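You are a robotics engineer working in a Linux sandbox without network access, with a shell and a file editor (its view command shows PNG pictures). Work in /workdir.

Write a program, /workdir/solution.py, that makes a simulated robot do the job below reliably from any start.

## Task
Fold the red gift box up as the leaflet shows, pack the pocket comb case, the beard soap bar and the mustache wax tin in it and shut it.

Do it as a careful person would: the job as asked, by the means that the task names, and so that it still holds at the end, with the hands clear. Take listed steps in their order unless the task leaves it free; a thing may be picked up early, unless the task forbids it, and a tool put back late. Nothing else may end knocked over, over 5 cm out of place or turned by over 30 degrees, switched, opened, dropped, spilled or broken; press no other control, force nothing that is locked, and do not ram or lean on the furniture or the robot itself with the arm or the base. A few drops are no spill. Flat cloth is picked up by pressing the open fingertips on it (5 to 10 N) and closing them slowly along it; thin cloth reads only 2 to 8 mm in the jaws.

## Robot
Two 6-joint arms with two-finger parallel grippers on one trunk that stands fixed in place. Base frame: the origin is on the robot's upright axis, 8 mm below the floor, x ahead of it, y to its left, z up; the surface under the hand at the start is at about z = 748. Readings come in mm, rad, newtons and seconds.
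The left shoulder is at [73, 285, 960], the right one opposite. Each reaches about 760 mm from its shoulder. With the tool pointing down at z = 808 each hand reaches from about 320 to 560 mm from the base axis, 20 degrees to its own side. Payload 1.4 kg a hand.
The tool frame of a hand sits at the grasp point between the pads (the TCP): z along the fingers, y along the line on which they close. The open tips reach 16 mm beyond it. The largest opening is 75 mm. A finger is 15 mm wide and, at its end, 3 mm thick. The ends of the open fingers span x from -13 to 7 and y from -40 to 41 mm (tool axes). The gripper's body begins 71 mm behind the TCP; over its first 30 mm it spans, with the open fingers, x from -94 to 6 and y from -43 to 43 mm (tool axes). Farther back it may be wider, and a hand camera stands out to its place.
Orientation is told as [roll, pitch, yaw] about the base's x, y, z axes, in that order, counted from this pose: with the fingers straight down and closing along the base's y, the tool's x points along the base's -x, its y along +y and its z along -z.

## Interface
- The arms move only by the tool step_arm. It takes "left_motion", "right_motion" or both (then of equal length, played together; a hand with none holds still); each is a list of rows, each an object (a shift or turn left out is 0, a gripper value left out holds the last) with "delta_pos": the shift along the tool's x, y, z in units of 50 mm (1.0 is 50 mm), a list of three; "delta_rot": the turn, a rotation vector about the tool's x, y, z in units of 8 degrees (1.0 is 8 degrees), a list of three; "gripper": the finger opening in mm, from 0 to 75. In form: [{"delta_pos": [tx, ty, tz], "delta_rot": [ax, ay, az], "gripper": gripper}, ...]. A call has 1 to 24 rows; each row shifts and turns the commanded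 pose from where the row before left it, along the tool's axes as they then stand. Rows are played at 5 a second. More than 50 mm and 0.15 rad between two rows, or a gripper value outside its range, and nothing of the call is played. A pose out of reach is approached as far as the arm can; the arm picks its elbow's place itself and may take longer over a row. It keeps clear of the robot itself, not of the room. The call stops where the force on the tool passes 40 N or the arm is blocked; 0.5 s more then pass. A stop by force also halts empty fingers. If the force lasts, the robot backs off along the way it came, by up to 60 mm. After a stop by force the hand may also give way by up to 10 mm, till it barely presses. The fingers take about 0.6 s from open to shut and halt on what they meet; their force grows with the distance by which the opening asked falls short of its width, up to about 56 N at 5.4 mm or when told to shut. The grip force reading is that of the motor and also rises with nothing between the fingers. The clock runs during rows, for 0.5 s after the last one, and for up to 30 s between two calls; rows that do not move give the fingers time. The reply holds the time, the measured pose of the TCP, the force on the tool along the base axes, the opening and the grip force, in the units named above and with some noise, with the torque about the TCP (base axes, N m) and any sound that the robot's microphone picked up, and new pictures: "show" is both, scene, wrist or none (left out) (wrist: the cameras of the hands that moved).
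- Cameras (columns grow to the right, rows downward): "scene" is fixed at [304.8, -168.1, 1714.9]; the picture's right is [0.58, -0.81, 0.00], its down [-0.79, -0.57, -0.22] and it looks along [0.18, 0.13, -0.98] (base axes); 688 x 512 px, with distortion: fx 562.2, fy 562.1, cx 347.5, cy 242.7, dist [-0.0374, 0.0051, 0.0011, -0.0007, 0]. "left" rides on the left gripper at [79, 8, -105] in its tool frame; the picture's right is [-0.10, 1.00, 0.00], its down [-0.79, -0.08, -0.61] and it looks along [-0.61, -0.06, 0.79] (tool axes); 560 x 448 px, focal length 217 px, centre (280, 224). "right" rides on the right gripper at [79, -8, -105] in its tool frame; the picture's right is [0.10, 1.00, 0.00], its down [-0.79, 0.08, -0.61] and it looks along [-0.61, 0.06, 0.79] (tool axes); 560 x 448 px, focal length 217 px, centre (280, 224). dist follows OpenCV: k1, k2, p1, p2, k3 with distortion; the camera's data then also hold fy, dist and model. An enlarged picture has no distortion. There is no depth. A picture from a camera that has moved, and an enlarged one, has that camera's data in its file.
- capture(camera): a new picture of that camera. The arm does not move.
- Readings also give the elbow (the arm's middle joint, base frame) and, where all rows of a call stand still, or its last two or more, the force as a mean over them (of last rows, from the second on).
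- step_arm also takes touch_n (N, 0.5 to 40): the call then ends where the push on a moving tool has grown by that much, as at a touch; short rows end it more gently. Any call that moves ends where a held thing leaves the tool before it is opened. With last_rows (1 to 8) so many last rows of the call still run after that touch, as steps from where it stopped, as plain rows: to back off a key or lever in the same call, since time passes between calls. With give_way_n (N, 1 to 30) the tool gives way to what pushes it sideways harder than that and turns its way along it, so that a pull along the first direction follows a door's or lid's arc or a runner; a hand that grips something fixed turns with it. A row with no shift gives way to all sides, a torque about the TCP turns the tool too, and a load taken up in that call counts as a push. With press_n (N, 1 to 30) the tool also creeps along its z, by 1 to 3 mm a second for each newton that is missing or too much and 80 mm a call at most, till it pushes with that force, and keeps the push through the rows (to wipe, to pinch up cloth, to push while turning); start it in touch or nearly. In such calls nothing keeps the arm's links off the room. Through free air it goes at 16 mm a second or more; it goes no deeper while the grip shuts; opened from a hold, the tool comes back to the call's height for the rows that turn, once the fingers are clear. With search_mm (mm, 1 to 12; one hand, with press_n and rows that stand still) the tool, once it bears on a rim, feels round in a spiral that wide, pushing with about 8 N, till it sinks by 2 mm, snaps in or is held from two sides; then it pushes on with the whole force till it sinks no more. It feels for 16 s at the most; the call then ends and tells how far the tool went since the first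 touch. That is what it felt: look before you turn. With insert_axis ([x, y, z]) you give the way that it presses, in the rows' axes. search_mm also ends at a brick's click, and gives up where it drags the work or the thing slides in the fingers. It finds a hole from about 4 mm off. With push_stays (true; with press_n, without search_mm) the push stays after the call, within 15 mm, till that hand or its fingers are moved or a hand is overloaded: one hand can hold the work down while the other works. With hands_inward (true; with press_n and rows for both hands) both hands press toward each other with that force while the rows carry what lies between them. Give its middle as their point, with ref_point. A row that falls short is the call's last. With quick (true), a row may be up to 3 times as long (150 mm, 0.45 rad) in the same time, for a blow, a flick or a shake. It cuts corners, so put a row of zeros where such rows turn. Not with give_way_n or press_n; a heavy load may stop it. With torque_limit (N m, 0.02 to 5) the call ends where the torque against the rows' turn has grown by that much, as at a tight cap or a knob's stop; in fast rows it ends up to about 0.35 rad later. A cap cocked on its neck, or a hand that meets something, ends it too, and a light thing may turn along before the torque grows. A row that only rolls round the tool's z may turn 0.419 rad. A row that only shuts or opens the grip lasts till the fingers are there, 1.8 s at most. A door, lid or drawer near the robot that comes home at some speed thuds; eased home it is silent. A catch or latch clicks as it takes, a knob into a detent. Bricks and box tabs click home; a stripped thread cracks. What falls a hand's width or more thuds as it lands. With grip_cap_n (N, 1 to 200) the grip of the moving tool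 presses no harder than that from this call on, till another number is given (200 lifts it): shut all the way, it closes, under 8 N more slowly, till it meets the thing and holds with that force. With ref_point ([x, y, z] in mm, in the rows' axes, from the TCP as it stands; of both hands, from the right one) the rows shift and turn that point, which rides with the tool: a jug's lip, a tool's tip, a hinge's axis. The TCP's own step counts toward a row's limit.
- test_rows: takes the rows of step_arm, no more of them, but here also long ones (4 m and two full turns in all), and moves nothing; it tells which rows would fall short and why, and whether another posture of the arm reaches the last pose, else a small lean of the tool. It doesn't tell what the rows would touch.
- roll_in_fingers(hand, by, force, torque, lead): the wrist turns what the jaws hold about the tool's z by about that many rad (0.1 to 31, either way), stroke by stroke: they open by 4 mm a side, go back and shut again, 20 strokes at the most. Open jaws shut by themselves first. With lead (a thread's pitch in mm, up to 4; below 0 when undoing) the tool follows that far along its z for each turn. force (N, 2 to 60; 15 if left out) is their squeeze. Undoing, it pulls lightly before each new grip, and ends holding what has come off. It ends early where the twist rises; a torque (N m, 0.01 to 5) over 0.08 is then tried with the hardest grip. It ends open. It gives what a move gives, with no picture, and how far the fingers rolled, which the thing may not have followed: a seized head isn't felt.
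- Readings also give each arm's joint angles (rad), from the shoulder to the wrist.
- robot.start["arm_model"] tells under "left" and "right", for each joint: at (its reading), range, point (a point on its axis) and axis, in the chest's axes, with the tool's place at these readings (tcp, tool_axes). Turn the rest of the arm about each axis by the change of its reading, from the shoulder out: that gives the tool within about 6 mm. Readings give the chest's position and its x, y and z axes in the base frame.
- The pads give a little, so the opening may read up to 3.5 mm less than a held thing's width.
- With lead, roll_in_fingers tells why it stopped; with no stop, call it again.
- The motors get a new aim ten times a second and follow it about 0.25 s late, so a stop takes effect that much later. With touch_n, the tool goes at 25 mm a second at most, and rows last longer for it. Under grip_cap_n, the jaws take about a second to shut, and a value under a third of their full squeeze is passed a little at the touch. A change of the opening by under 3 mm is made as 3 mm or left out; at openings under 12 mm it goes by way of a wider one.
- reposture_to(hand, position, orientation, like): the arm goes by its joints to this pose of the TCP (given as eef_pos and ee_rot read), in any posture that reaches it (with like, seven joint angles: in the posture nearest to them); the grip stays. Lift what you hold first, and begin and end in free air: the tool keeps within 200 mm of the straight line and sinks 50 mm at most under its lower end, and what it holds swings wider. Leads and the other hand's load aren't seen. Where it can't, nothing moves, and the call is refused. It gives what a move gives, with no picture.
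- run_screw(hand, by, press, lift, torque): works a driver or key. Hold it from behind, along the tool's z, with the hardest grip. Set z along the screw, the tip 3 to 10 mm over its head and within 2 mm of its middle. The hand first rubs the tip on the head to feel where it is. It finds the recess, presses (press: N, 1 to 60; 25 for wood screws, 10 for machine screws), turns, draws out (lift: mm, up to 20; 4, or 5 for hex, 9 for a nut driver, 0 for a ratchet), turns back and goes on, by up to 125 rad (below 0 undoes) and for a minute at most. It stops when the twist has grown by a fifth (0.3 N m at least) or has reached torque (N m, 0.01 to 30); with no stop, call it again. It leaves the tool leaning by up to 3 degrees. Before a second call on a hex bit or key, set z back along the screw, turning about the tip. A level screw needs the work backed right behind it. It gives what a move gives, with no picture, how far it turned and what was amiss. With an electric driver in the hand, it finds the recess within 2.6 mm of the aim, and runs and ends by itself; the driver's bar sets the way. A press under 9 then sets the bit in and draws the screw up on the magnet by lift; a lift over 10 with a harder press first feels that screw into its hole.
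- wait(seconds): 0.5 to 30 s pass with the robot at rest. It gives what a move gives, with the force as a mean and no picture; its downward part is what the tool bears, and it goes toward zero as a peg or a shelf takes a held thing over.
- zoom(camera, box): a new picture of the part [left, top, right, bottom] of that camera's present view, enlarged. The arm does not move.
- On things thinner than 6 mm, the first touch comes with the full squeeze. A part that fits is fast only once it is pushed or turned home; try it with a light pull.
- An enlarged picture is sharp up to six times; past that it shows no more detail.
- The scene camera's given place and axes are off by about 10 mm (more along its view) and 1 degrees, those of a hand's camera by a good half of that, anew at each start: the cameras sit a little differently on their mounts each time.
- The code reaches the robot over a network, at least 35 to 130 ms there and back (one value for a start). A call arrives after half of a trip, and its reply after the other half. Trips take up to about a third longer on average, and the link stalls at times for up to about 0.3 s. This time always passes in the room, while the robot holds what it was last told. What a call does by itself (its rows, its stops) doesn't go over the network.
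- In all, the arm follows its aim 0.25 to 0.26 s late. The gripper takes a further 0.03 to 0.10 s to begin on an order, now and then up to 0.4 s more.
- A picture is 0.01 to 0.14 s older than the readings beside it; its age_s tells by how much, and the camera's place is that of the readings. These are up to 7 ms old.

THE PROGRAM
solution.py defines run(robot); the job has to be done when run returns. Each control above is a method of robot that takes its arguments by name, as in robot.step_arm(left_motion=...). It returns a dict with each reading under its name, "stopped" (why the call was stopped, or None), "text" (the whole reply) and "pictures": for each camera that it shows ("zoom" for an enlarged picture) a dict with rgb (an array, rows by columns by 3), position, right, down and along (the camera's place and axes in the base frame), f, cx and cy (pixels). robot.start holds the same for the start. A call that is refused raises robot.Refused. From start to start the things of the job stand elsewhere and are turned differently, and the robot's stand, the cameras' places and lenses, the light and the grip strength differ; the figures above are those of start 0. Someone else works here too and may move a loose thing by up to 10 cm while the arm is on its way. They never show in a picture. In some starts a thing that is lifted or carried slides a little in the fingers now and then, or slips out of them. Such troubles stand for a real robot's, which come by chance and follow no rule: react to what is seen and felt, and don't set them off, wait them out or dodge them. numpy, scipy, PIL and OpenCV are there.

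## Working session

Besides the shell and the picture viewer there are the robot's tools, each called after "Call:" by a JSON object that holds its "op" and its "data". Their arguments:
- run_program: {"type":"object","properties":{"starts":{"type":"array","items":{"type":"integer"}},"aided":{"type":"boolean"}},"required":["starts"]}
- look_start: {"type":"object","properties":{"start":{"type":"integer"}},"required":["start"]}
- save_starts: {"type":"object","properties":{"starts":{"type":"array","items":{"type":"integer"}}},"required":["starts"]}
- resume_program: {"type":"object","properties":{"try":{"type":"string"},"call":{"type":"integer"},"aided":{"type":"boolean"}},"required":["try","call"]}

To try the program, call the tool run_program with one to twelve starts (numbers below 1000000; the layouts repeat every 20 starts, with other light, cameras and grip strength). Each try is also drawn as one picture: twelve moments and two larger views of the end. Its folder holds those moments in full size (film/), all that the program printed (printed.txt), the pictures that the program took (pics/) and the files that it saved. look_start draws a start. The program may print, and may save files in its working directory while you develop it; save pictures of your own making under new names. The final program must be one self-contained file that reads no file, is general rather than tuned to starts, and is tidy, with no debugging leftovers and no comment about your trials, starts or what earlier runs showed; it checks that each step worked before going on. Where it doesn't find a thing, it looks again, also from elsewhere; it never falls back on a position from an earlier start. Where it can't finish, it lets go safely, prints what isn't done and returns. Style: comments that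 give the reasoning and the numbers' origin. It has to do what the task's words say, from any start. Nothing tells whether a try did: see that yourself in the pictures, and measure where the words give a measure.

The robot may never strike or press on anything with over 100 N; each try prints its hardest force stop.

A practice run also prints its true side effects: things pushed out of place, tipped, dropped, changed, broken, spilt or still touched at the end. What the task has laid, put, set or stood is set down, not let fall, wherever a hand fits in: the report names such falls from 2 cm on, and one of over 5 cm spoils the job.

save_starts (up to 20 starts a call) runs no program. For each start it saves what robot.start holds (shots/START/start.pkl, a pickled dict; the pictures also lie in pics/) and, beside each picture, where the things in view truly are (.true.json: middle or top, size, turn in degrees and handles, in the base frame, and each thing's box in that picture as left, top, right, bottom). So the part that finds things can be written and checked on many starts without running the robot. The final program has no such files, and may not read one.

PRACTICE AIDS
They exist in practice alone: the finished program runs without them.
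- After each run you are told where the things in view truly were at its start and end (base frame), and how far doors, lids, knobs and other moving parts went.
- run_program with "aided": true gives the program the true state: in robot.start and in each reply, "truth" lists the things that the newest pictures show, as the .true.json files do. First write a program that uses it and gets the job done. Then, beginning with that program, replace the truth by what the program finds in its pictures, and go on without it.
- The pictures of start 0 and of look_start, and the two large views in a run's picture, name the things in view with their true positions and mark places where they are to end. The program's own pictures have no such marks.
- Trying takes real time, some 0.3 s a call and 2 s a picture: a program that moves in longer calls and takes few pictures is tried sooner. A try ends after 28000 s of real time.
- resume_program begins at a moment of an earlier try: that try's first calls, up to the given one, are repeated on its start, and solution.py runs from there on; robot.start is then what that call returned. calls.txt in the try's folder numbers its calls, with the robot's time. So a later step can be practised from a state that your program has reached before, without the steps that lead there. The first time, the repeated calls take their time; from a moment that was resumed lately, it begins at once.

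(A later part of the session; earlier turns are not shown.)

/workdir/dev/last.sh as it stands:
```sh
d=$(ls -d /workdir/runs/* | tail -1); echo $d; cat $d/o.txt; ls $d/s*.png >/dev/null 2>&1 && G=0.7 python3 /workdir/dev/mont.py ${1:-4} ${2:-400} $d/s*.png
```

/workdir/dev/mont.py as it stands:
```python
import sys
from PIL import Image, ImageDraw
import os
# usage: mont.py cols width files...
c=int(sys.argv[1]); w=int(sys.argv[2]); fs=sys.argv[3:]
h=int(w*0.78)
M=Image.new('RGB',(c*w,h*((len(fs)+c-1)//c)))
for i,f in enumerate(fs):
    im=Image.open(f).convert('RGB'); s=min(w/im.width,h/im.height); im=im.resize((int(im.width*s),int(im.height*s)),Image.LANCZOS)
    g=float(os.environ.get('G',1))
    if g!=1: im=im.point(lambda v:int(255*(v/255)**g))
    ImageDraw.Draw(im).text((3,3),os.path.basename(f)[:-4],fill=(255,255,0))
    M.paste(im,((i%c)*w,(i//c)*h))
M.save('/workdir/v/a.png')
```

```bash
sh /workdir/dev/last.sh 4 380
```

```text
/workdir/runs/039_start2
180 at L[-187.3   -0.1    4. ] F[-3 -1 20] R[130.1  73.1  13.6] F[0 1 0] box[0 0 1] y-88 t0 Lbe=-1 Lfe=-1 Rbe=-1 Rfe=-1 Rlg=28 bw=84
181 back90 L[-187.4   -0.1    4. ] F[-2 -1 21] R[106.5  32.2  22.9] F[5 3 1] box[0 0 8] y-88 t4 Lbe=-1 Lfe=-1 Low=1 Lwt=1 Rbe=49 Rfe=-1 Riw=4 Rlg=61 Row=-14 Rwt=4
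182 backtop L[-189.6    0.6    4.2] F[-3 -2 21] R[50.6 37.3 21.2] F[ 0 -1  0] box[-3  3  1] y-87 t0 Lfe=-1 Rbe=145 Rfe=-1 Rlg=62 Rwt=1 bw=75 fw=85
184 held L[-189.6    0.6    4.2] F[-2 -1 22] R[49.7 38.3 21.8] F[ 0 -1  1] box[-3  3  1] y-87 t0 Lfe=-1 Rbe=146 Rfe=-1 Rlg=62 Rwt=1 bw=75 fw=85
185 rel L[-189.6    0.6    4.1] F[-3 -1 22] R[177.9  24.6  19.9] F[-1 -2  0] box[-3  3  1] y-87 t0 Lfe=-1 Rbe=87 Rfe=-1 Riw=1 Rlg=62 Rwt=1
187 at L[-189.7    0.5    4.1] F[-2 -1 21] R[129.4 -79.8  14.8] F[1 0 0] box[-3  3  1] y-87 t0 Lfe=-1 Rbe=87 Rfe=-1 Riw=1 Rwt=1 fw=85
188 front90 L[-189.6    0.5    4.1] F[-2 -1 22] R[ 88.8 -14.1  20.6] F[ 1 -1  1] box[-3  3  1] y-87 t0 Lfe=-1 Rbe=87 Rfe=85 Riw=1 Rlg=62 Rwt=1 fw=85
189 fronttop L[-189.6    0.5    4.1] F[-3 -1 22] R[ 54.6 -32.6  15.1] F[ 1  2 -1] box[-3  3  1] y-87 t0 Lfe=-1 Rbe=87 Rfe=158 Riw=1 Rwt=1 bw=75 fw=79
191 held L[-189.6    0.6    4.1] F[-2 -1 21] R[ 54.5 -32.6  15.1] F[ 0  1 -1] box[-3  3  1] y-87 t0 Lfe=-1 Rbe=87 Rfe=158 Riw=1 Rwt=1 bw=75 fw=79
192 rel L[-189.6    0.6    4.1] F[-3 -1 22] R[175.3 -22.5  18. ] F[-1 -1  1] box[-3  3  1] y-87 t0 Lfe=-1 Rbe=87 Rfe=94 Riw=1 Rlg=62 Rwt=1
saved a 194
```

View /workdir/v/a.png

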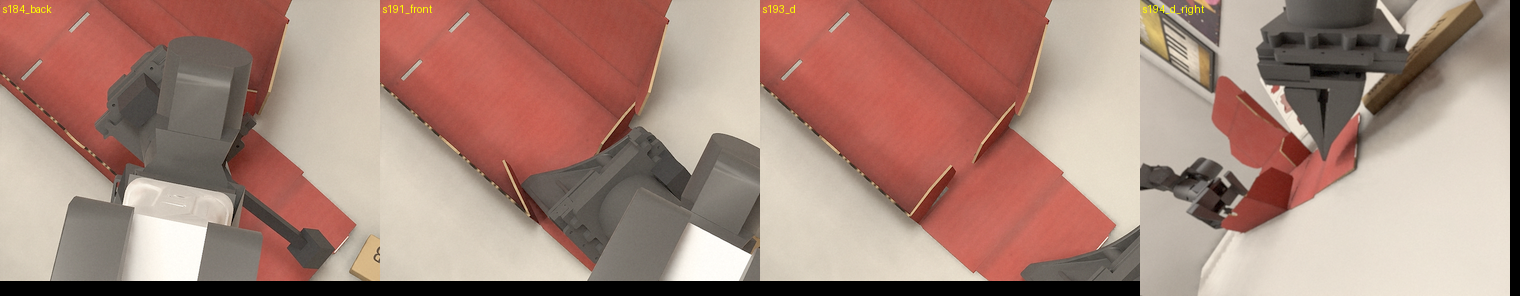

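```bash
cd /workdir && ls dev runs | head -120
```

```text
dev:
arm.py
body.pkl
body.py
box.py
cal1.py
cal2.pkl
cal2.py
cal3.py
cal4.pkl
cal4.py
cal5.py
cal6.py
cal7.py
dry.py
e1.py
e2.py
e3.py
e4.py
e5.py
e6.py
geo.py
kin.py
last.sh
mk.sh
mont.py
p1.py
par.pkl
par2.pkl
prim.py
r1.py
srch.py
stiff.py
top.py
truthgeo.pkl
viz.py
x.py

runs:
002_start1
003_start9
004_start9
005_start2
005_start4
006_start2
007_start2
008_start2
009_start2
010_start2
011_start2
012_start2
013_start2
014_start2
015_start2
016_start2
017_start2
018_start2
019_start2
020_start2
021_start2
022_start2
023_start2
024_start2
025_start2
026_start2
027_start2
028_start2
029_start2
030_start2
031_start2
032_start2
033_start2
034_start2
035_start2
036_start2
037_start2
038_start2
039_start2
```

```bash
cd /workdir/dev && cat kin.py arm.py x.py box.py
```

```text
import numpy as np
from scipy.spatial.transform import Rotation as Rot

def rotv(v): return Rot.from_rotvec(v).as_matrix()
def logr(R): return Rot.from_matrix(R).as_rotvec()
def pose(R=None, p=(0, 0, 0)):
    T = np.eye(4)
    if R is not None: T[:3, :3] = R
    T[:3, 3] = p
    return T
def unit(v):
    v = np.asarray(v, float); return v / np.linalg.norm(v)
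DOWN = np.diag([-1., 1., -1.])
def read_pose(r, h):
    return pose(Rot.from_euler('xyz', r[h + '_ee_rot']).as_matrix() @ DOWN, r[h + '_eef_pos'])
def tool(z, x=None, y=None):
    z = unit(z)
    if x is not None:
        x = unit(np.asarray(x, float) - z * np.dot(x, z)); y = np.cross(z, x)
    else:
        y = unit(np.asarray(y, float) - z * np.dot(y, z)); x = np.cross(y, z)
    return np.c_[x, y, z]
REAL = [0, 1, 3, 4, 5, 6]
class Chain:
    def __init__(s, m, chest=(0, 0, 960)):
        c = np.array(chest, float)
        s.q0 = np.array(m['at'])[REAL]; s.lim = np.array(m['range'])[REAL]
        s.pt = np.array(m['point'])[REAL] + c
        s.ax = np.array([unit(a) for a in np.array(m['axis'])[REAL]])
        u, _, vt = np.linalg.svd(np.array(m['tool_axes']).T)
        s.T0 = pose(u @ vt, np.array(m['tcp']) + c)
    def fk(s, q, jac=False):
        T = np.eye(4); A = []; P = []
        for a, p, d in zip(s.ax, s.pt, np.asarray(q) - s.q0):
            A.append(T[:3, :3] @ a); P.append(T[:3, :3] @ p + T[:3, 3])
            R = rotv(a * d); T = T @ pose(R, p - R @ p)
        T = T @ s.T0
        if not jac: return T
        A = np.array(A); P = np.array(P)
        return T, np.vstack([np.cross(A, T[:3, 3] - P).T, A.T]), P
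    def ik(s, T, q):
        q = np.array(q, float); W = np.array([1, 1, 1, 200, 200, 200.])
        for _ in range(60):
            C, J, _ = s.fk(q, True)
            e = np.r_[T[:3, 3] - C[:3, 3], logr(T[:3, :3] @ C[:3, :3].T)] * W
            if np.linalg.norm(e) < 0.02: break
            J = J * W[:, None]
            d = np.linalg.solve(J.T @ J + 25 * np.eye(6), J.T @ e)
            q = np.clip(q + d * min(1, 0.4 / np.abs(d).max()), s.lim[:, 0], s.lim[:, 1])
        return q, np.linalg.norm(e)
def between(A, B, t):
    return pose(A[:3, :3] @ rotv(t * logr(A[:3, :3].T @ B[:3, :3])), A[:3, 3] + t * (B[:3, 3] - A[:3, 3]))
def row(A, B, g=None):
    D = np.linalg.inv(A) @ B
    r = {'delta_pos': (D[:3, 3] / 50).tolist(), 'delta_rot': (logr(D[:3, :3]) / np.radians(8)).tolist()}
    if g is not None: r['gripper'] = float(g)
    return r
HANDS=('left','right')
TIP=pose(None,(-1,0,15.5))
SAG=np.radians([0,.05,.14,.4,.45,0]); PLAY=np.radians([.18,.06,.04,.04,.04,.02]); HANG=np.radians([0,0,0,.1,.12,.15])
LAG=np.radians([.2,.8,.6,.42,.4,.38])
def app(T,X): return np.asarray(X,float)@T[:3,:3].T+T[:3,3]
KP=np.array([80,80,80,10,10,10.])
class Unreachable(Exception): pass
class Arm:
    def __init__(s,h,r):
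        s.h=h; s.ch=Chain(r['arm_model'][h],(0,0,960)); s.aim=read_pose(r,h)
        s.off=np.zeros(6); s.base=np.eye(4); s.way=np.zeros(6); s.fr=np.c_[np.zeros(6),np.zeros(6),LAG]; s.cov=np.tile(np.diag(np.radians([.5,.05,.12])**2),(6,1,1)); s.read(r); s.g0=s.grav(s.q); s.goal=s.q.copy(); s.g=75; s.force=np.zeros(3); s.sent=75
    def read(s,r):
        s.q=s.ch.ik(read_pose(r,s.h),np.array(r[s.h+'_joint angles'])[REAL])[0]; s.F=np.array(r[s.h+'_wrist_force']); s.width=r[s.h+'_gripper_width']
    def grav(s,q):
        T,J,P=s.ch.fk(q,True); A=J[3:].T; tau=np.zeros(6)
        for k,c,m in [(1,(P[1]+P[2])/2,1.47),(2,(P[2]+P[3])/2,0.98),(3,(P[3]+P[4])/2,0.47),(4,(P[4]+P[5])/2,0.4),(5,app(T,[-40,0,-90.]),0.6)]:
            tau[:k+1]+=(A[:k+1]*np.cross(c-P[:k+1],[0,0,-9.81e-3*m])).sum(1)
        return tau
    def dq(s,q,way):
        g=s.grav(q); return s.off+SAG*g+HANG*np.tanh(g/.05)-PLAY*way
    def feat(s,q): return np.c_[np.ones(6),(s.grav(q)-s.g0)*[1,1,1,8,8,0],s.way]
    def learn(s,q0):
        f=s.feat(s.q); e=s.ch.ik(s.aim,s.q)[0]-s.q-(f*s.fr).sum(1)
        for j in range(6):
            if abs(s.q[j]-q0[j])>.012 and .9<abs(s.way[j])<1.1:
                P=s.cov[j]; P[0,0]+=np.radians(.05)**2; k=P@f[j]/(f[j]@P@f[j]+np.radians(.2)**2); s.fr[j]+=k*e[j]; P-=np.outer(k,f[j]@P)
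    def tip(s,q=None):
        q=s.q if q is None else q
        return s.base@s.ch.fk(q+s.dq(q,s.way))@TIP
    def solve(s,T,q=None):
        q=s.goal if q is None else q
        lim=s.ch.lim; s.ch.lim=lim+s.off[:,None]+[.03,-.03]
        qt,e=s.ch.ik(np.linalg.inv(s.base)@T@np.linalg.inv(TIP),q+s.off); s.ch.lim=lim
        if e>1: raise Unreachable(f'{s.h} {e:.1f} {np.round(qt,2)} {np.round(T[:3,3])}')
        return qt-s.dq(qt-s.off,s.way)
    def line(s,pts,step=25,turn=.12):
        out=[];A,FA,gA=s.tip(s.goal),s.force,s.g;q=s.goal
        for p in pts:
            B,FB,gB=p if isinstance(p,tuple) else (p,np.zeros(3),None)
            if gB is None: gB=gA
            n=max(1,int(np.ceil(max(np.linalg.norm(B[:3,3]-A[:3,3])/step,np.linalg.norm(logr(A[:3,:3].T@B[:3,:3]))/turn,np.linalg.norm(FB-FA)/3.01))))
            for i in range(n):
                t=(i+1)/n; q=s.solve(between(A,B,t),q); out.append((q,FA+t*(FB-FA),gA+t*(gB-gA)))
            A,FA,gA=B,FB,gB
        return out
    def give(s,q,F):
        T,J,_=s.ch.fk(q+s.off,True); F=s.base[:3,:3].T@F
        return J.T@np.r_[F,np.cross(15.5*T[:3,2],F)]/1000/KP
    def swing(s,T):
        q=s.solve(T,s.ch.q0*[1,1,1,1,1,0]); n=1
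        while True:
            Q=[s.goal+(q-s.goal)*i/n for i in range(n+1)]; F=[s.ch.fk(a) for a in Q]
            if all(np.linalg.norm(a[:3,3]-b[:3,3])<38 and np.linalg.norm(logr(a[:3,:3].T@b[:3,:3]))<.115 for a,b in zip(F,F[1:])): return [(a,np.zeros(3),s.g) for a in Q[1:]]
            n+=1+n//3
class Rig:
    def __init__(s,robot):
        s.robot=robot; s.r=robot.start; s.arm={h:Arm(h,s.r) for h in HANDS}; s.calls=0
    def play(s,paths,grip={},free=(),**kw):
        n=max([len(p) for p in paths.values()]+[1])
        paths={h:list(paths.get(h,[])) or [(s.arm[h].goal,s.arm[h].force,s.arm[h].g)] for h in set(paths)|set(grip)}
        q0={h:s.arm[h].q for h in HANDS}
        for i in range(0,n,24):
            rows={}
            for h,p in paths.items():
                a=s.arm[h]; rows[h+'_motion']=R=[]
                for k in range(i,min(n,i+24)):
                    q,a.force,a.g=p[min(k,len(p)-1)]; a.g=grip.get(h,a.g); g=a.g if abs(a.g-a.sent)>=3 or (a.g!=a.sent and k>=len(p)-1) else None; a.sent=a.sent if g is None else g; d=q-a.goal; a.way=a.way+(np.sign(d)-a.way)*np.minimum(1,np.abs(d)/.004); a.goal=q
                    T=a.ch.fk(q+(a.feat(q)*a.fr).sum(1)+a.give(q,a.force))
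                    T=between(a.aim,T,min(1,49/(np.linalg.norm(T[:3,3]-a.aim[:3,3])+1e-9),.147/(np.linalg.norm(logr(a.aim[:3,:3].T@T[:3,:3]))+1e-9)))
                    R.append(row(a.aim,T,g)); a.aim=T
            s.r=r=s.robot.step_arm(**rows,**kw); s.calls+=1
            for a in s.arm.values(): a.read(r)
            pickle.dump((s.calls,{h:(a.ch.ik(a.aim,a.q)[0]-a.q,a.ch.fk(a.q,True)[1].T@np.r_[a.F/1000,r[h+'_wrist_torque']],a.q,a.goal) for h,a in s.arm.items()},r.get('truth')),open('jl.pkl','ab'))
            ex=[l for l in r['text'].split('\n') if not l.startswith(('left_','right_','time','chest','left joints','right joints','truth','stops so')) and 'mean' not in l]
            if ex: print('  !!',s.calls,ex)
            if r['stopped'] or 'out of reach' in r['text']:
                for h in paths:
                    a=s.arm[h]; a.aim=read_pose(r,h); a.goal=a.q.copy(); a.force=np.zeros(3); a.sent=-9
                return False
        for h in free:
            s.arm[h].learn(q0[h])
        return True
    def settle(s,hs,tol=1.,n=4):
        for _ in range(n):
            hs=[h for h in hs if np.linalg.norm(s.err(h))>tol]
            if not hs: break
            for h in hs:
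                a=s.arm[h]; e=a.goal-a.q; sg=np.sign(e)
                a.way=np.where(np.abs(e)<np.radians([.1,.15,.15,.2,.2,.4]),a.way,np.where(a.way*sg>.5,a.way+.7*e/a.fr[:,2],.8*sg))
            s.play({h:[] for h in hs})
    def err(s,h):
        a=s.arm[h]; return a.tip()[:3,3]-a.tip(a.goal)[:3,3]
# experiment helpers
import pickle,cv2,builtins
def print(*a): builtins.print(*a,file=open('o.txt','a'))
np.set_printoptions(suppress=True,precision=1,linewidth=200)
def ori(az,lean=0,to=0):
    """camera side toward az (deg, box frame); hand leans by lean toward azimuth to"""
    a,l,t=np.radians([az,lean,to])
    return rotv(l*np.array([-np.sin(t),np.cos(t),0]))@tool([0,0,-1],x=[np.cos(a),np.sin(a),0])
SH={'left':'L','right':'R','front':'f','back':'b','wall':'w','outer':'o','inner':'i','top':'t','ear':'e','lid':'l','wing':'g','tuck':'tk','flap':''}
class Halt(Exception): pass
class X(Rig):
    def __init__(s,robot,st):
        Rig.__init__(s,robot); PAR=pickle.load(open('/workdir/dev/par2.pkl','rb'))
        for h in HANDS: s.arm[h].off,s.arm[h].base,s.arm[h].mount=PAR[st,h]
        s.B=pickle.load(open(f'/workdir/dev/cal{st}.pkl','rb'))[0]; s.sc=s.r['pictures']['scene']
    def P(s,p,R): return s.B@pose(R,p)
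    def W(s,p,R,F=(0,0,0),g=None,off=(0,0,0)): return (s.B@at(p,R,off),s.B[:3,:3]@F,g)
    def wait(s,t,tag=None):
        s.r=s.robot.wait(seconds=t); s.calls+=1
        for a in s.arm.values(): a.read(s.r)
        if tag: s.state(tag)
    def state(s,tag=''):
        o=[]
        for t in s.r.get('truth',[]):
            if t['name']=='red gift box': o.insert(0,'box%s y%d t%d'%(np.round(app(np.linalg.inv(s.B),t['centre'])).astype(int),t['yaw'],t['tilt']))
            elif 'now' in t and abs(t['now'])>.9: o.append(''.join(SH[w] for w in t['name'].split()[3:])+'=%d'%t['now'])
        Bi=np.linalg.inv(s.B)
        print(s.calls,tag,*['%s%s F%s'%(h[0].upper(),(Bi@s.arm[h].tip())[:3,3],np.round(Bi[:3,:3]@s.arm[h].F).astype(int)) for h in HANDS],*o[:1],*sorted(o[1:]))
    def go(s,tag=None,step=25,turn=.12,free=False,grip={},swing=False,kw={},**tg):
        paths={h:(s.arm[h].swing(T) if swing else s.arm[h].line(T if isinstance(T,list) else [T],step,turn)) for h,T in tg.items()}
        if not s.play(paths,grip,free=list(tg) if free else (),**kw) and 'touch_n' not in kw: s.state('STOP'); s.snap('stop'); raise Halt
        if free: s.settle(list(tg))
        if tag is not None: s.state(tag)
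    def snap(s,name,p=(0,30,30),w=130,hands=()):
        sc=s.sc;d=app(s.B,p)-sc['position']; z=d@sc['along']; u=sc['cx']+sc['f']*(d@sc['right'])/z; v=sc['cy']+sc['f']*(d@sc['down'])/z
        if w:
            s.r=r={**s.r,**s.robot.zoom(camera='scene',box=[int(u-w),int(v-w*.75),int(u+w),int(v+w*.75)])}; s.calls+=1
            cv2.imwrite(f's{s.calls:03d}_{name}.png',r['pictures']['zoom']['rgb'][...,::-1])
        for h in hands:
            r=s.robot.capture(camera=h); s.calls+=1; cv2.imwrite(f's{s.calls:03d}_{name}_{h}.png',r['pictures'][h]['rgb'][::-1,::-1,::-1])
    def save(s,name):
        d=dict(s.__dict__); d.pop('robot'); d['arm']={h:{**a.__dict__,'ch':a.ch.__dict__} for h,a in s.arm.items()}; pickle.dump(d,open(name+'.pkl','wb')); print('saved',name,s.calls)
    @staticmethod
    def load(robot,f):
        s=X.__new__(X); s.__dict__=pickle.load(open(f,'rb')); s.robot=robot
        for h,d in list(s.arm.items()):
            a=Arm.__new__(Arm); a.__dict__=d; c=Chain.__new__(Chain); c.__dict__=d['ch']; a.ch=c; s.arm[h]=a
        return s
GEO=pickle.load(open('/workdir/dev/truthgeo.pkl','rb'))[0]
def trueB(x):
    X_=[];Y=[]
    for t in x.r['truth']:
        n=t['name'][13:]
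        if t['name']=='red gift box': X_.append([0,0]);Y.append(t['centre'][:2]); yaw=t['yaw']
        if n in ('front wall','back wall','left outer wall','right outer wall'): X_.append(GEO[n+':pivot']);Y.append(t['pivot'][:2])
    X_=np.array(X_);Y=np.array(Y);a=X_-X_.mean(0);b=Y-Y.mean(0)
    an=np.arctan2((a[:,0]*b[:,1]-a[:,1]*b[:,0]).sum()+3000*np.sin(np.radians(yaw)),(a*b).sum()+3000*np.cos(np.radians(yaw)));R=rotv([0,0,an])
    x.B=pose(R,np.r_[Y.mean(0)-R[:2,:2]@X_.mean(0),x.B[2,3]])

def at(p,R,off=(0,0,0)):
    return pose(R,np.asarray(p,float)-R@np.asarray(off,float))
def hz(x,h,name,y=0,w=50):
    k=1 if h=='left' else -1
    d=np.array([0,y,16.])-[79,8*k,-105]; z=d@[-.61,-.06*k,.79]; u=280+217*(d@[-.1*k,1,0])/z; v=224+217*(d@[-.79,-.08*k,-.61])/z
    r=x.robot.zoom(camera=h,box=[int(u-w),int(v-w*.75),int(u+w),int(v+w*.75)]); x.calls+=1
    cv2.imwrite(f's{x.calls:03d}_{name}.png',r['pictures']['zoom']['rgb'][::-1,::-1,::-1])
def rd(ax,deg): return rotv(unit(ax)*np.radians(deg))
def up(x):
    for a in x.arm.values(): a.force=np.zeros(3); a.g=a.sent=a.width
def mirror(P): return [(-u,v) for u,v in P[::-1]]
def both(P): return P+mirror(P)
EAR=[(86,58),(133.5,58),(137.4,62),(137.4,96.3),(112.5,110.3),(86,112)]
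PANELS={'base':(None,None,None,both([(88.3,-56),(88.3,56)])),
 'front':('base',(0,-56),(-1,0),[(0,-102.6),(7.6,-105.8),(10.8,-113.4),(86,-113.4),(86,-56),(-86,-56),(-86,-113.4),(-10.8,-113.4),(-7.6,-105.8)]),
 'back':('base',(0,56),(1,0),both([(86,56),(86,114.3)])),
 'lid':('back',(0,114.3),(1,0),both([(80,114.3),(80,223.7)])),
 'tuck':('lid',(0,223.7),(1,0),both([(75.7,223.7),(75.7,253.5),(74.1,261.9),(69.2,269.2),(62.2,273.9),(53.8,275.6)]))}
for h,k in (('left',-1),('right',1)):
    for n,par,u,P in [('front ear','front',86,[(a,-b) for a,b in EAR[::-1]]),('back ear','back',86,EAR),
        ('outer','base',88.3,[(88.3,-56.7),(146.4,-56.7),(146.4,56.7),(88.3,56.7)]),
        ('top',h+' outer',146.4,[(146.4,-53.7),(151,-53.5),(151,53.5),(146.4,53.7)]),
        ('inner',h+' top',151,[(151,-53.5),(206.8,-50.7),(206.8,50.7),(151,53.5)]),
        ('wing','lid',80,[(80,116),(86.6,116.8),(95.9,120.9),(104.2,127.1),(113,136.6),(121.5,148.5),(129.5,162.1),(129.5,201),(80,218.6)])]:
        PANELS[h+' '+n]=(par,(k*u,0),(0,-k),P if k>0 else mirror(P))
def fold(ang):
    T={}
    for n,(par,p,a,_) in PANELS.items():
        if par is None: T[n]=np.eye(4); continue
        R=rotv(np.r_[a,0]*np.radians(ang.get(n,0))); p=np.r_[p,1.]
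        T[n]=T[par]@pose(R,p-R@p)
    return T
```

```bash
cd /workdir/dev && cat prim.py e5.py mk.sh last.sh
```

```text
def O(lean,rock=0,yaw=0): return rd([0,0,1],yaw+1e-9)@rd([0,1,0],lean+1e-9)@rd([1,0,0],-rock+1e-9)@ori(270)
def look(x):
    x.r={**x.r,**x.robot.capture(camera='scene')}; x.calls+=1; trueB(x)
def drag(x,goal,p0=(125,10),n=6):
    P=x.P; W=x.W; G=pose(rd([0,0,1],goal[2]),[goal[0],goal[1],x.B[2,3]])
    for k in range(n):
        D=np.linalg.inv(x.B)@G; d=D[:3,3]; an=np.degrees(logr(D[:3,:3])[2])
        if np.linalg.norm(d)<12 and abs(an)<4: break
        Rw={h:x.B[:3,:3].T@rd([0,0,1],-90)@R for h,R in zip(HANDS,(ori(200,20,190),ori(340,20,350)))}; p={'left':np.array([-p0[0],p0[1],4.]),'right':np.array([p0[0],p0[1],4.])}
        if k==0: x.go(swing=True,grip=dict(left=0,right=0),**{h:P(p[h]+[0,0,30],Rw[h]) for h in HANDS})
        x.go(free=True,**{h:P(p[h]+[0,0,6],Rw[h]) for h in HANDS})
        N=8
        pt=lambda h,t:rd([0,0,1],an*t+1e-9)@p[h]+t*d
        x.go('drag',step=10,**{h:[W(p[h],Rw[h],(0,0,-N))]*2+[W(pt(h,t),Rw[h],.5*N*unit(pt(h,t+.01)-pt(h,t))+[0,0,-N]) for t in (.05,.25,.5,.75,1,1,1)]+[W(pt(h,1),Rw[h],[0,0,-N]),W(pt(h,1)+[0,0,20],Rw[h])] for h in HANDS})
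        look(x)
def angs(x): return {t['name'][13:]:t['now'] for t in x.r['truth'] if 'now' in t}
MY=np.diag([1,-1,1.])
def OE(nu,k,lean,rock=0,yaw=0):
    R=O(lean,rock,yaw); return rd([0,0,1],nu+1e-9)@(R if k>0 else MY@R@MY)
def hold(x,h,p,R,N=12,swing=False,g=0):
    a=x.arm[h]; T=np.linalg.inv(x.B)@a.tip(a.goal); p=np.r_[p,3.]
    if a.force[2]<-1: x.go(**{h:[x.W(T[:3,3],T[:3,:3]),x.W(T[:3,3]+[0,0,25],T[:3,:3])]})
    x.go(swing=swing,grip={h:g},**{h:x.P(p+[0,0,25],R)}); x.go(free=True,**{h:x.P(p+[0,0,7],R)})
    x.go(step=4,**{h:[x.W(p,R,(0,0,-3))]*3+[x.W(p,R,(0,0,-N))]})
def pop(x,h,name,E,nu,k,L,N=6,ws=(8,18,28,38),g=50,lean=6,rock=-20,step=11,t=6,again=False):
    a=x.arm[h]; Z=rd([0,0,1],nu+1e-9); E=np.r_[E,0.]; off=(6*-np.sign(rock),-k*g/2,0); R=OE(nu,k,lean,rock,4*np.sign(rock)); D=4; o=[]; Bi=np.linalg.inv(x.B@pose(Z,E))
    h2=HANDS[h=='left']; b=x.arm[h2]; HT=b.tip(b.goal); F0=b.force.copy(); HF=lambda n:(HT,F0+x.B[:3,:3]@Z@[n*.7,0,0],None)
    Q=lambda u,z,F=(0,0,0),R=R:x.W(E+Z@[u,0,z],R,Z@F,g,off)
    def note(): o.extend([app(Bi@a.tip(),off)[::2],'%.0f'%angs(x).get(name,-9)])
    if not again: x.go(swing=True,grip={h:g},**{h:Q(8,40)[0]})
    x.go(free=True,kw=dict(show='wrist'),**{h:[Q(4,6)]})
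    x.go(step=4,**{h:[Q(3,0,(0,0,-D))]*2+[Q(0,0,(-min(N,4)-.6*D,0,-D))]*2+[Q(0,0,(-N,0,-D))],h2:[HF(0)]*3+[HF(4)]*3+[HF(N)]}); note()
    pts=[]
    for w in ws:
        c,s=np.cos(np.radians(w)),np.sin(np.radians(w)); pts.append(Q(L*c-L,L*s,(-N*c,0,-N*s*.8)))
    x.go(step=step,**{h:pts}); note()
    x.wait(t); x.go(**{h:[Q(L*c-L,L*s*.8),Q(10,L*s*.7),Q(10,25)],h2:HF(0)}); note()
    print(name,N,'|',*o)
_d=np.arange(0,74,3.); _S=np.array([(0,-6,6,0,3),(30,-33,7,1.2,10),(57,-57,7,2.5,21),(73,-90,7,3,29)])
FING=np.array([[np.interp(d,_S[:,0],_S[:,1])*(1-t)+7*t,np.interp(d,_S[:,0],_S[:,j]),-d] for d in _d for j in (3,4) for t in np.linspace(0,1,12)])
def hull(g=0,which=(1,-1)): return np.vstack([(FING+[0,g/2,0])*[1,s,1] for s in which])
def touch(x,name,p,R,gap=0,g=0,which=(1,-1),off=(0,0,0),side=-1):
    """tip pose (box frame) at blank point p of a panel, backed off along its normal till the fingers just touch its outer (side=-1) face"""
    T=fold(x.ang)[name]; Rp=T[:3,:3].T@R; H=(hull(g,which)-off)@Rp.T+np.r_[p,1.]; poly=np.array(PANELS[name][3],'f')
    ins=np.array([cv2.pointPolygonTest(poly,(float(a),float(b)),False)>=0 for a,b in H[:,:2]])
    d=(side*(H[ins,2]-1)).min()
    return at(app(T,np.r_[p,1+side*(1+gap-d)]),R,off)
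MX=np.diag([-1,1,1.])
def mir(k,R): return R if k>0 else MX@R@MY
def ears(x,h,top=150):
    k=1 if h=='right' else -1; P=x.P; S=dict(show='both')
    def ear(n,t,gap=0,f=1):
        s=1 if n=='back' else -1; name=f'{h} {n} ear'; x.ang[name]=t
        o=[np.interp(t,[0,50,100,150],c) for c in zip((325,46,378),(335,46,355),(355,46,338),(360,40,320))] if s>0 else (272,55,347)
        T=touch(x,name,(k*(86+42),s*(56+15)),mir(k,ori(*o)),gap)
        return (x.B@T,x.B[:3,:3]@fold(x.ang)[name][:3,2]*f*(gap==0),0)
    for n in ('back','front'):
        T=ear(n,0,9)[0]; sh=lambda T,d:pose(None,x.B[:3,:3]@d)@T
        x.go(swing=True,grip={h:0},**{h:sh(T,[45*k,0,15])})
        x.go('at',free=True,**{h:T})
        x.go(n+'90',step=10,kw=S,**{h:[ear(n,u) for u in np.arange(15,91,15)]})
        x.go(n+'top',step=10,kw=S,**{h:[ear(n,u) for u in np.linspace(105,top,4)]})
        x.wait(10); x.snap(n,(86*k,0,30),80); x.state('held')
        x.go('rel',step=10,kw=S,**{h:[ear(n,u,f=0) for u in (135,120,105,90)]+[ear(n,85,10),ear(n,85,85)]}); x.ang[f'{h} {n} ear']=90
    x.snap('d',(86*k,0,30),80,hands=[h])
def run(robot):
    x=X.load(robot,'/workdir/runs/038_start2/c.pkl'); P=x.P; W=x.W; a=x.arm['right']; S=dict(show='both'); trueB(x)
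    x.ang={'back':85,'front':86,'right wing':28}
    x.go(right=P([190,-90,80],ori(340,40,0)))
    ears(x,'right'); x.save('a')
cd /workdir/dev; cat kin.py arm.py x.py box.py prim.py e5.py > ../solution.py; python3 dry.py "$@" 2>&1 | grep -v '^  File\|^    \|^Trace'
d=$(ls -d /workdir/runs/* | tail -1); echo $d; cat $d/o.txt; ls $d/s*.png >/dev/null 2>&1 && G=0.7 python3 /workdir/dev/mont.py ${1:-4} ${2:-400} $d/s*.png
```

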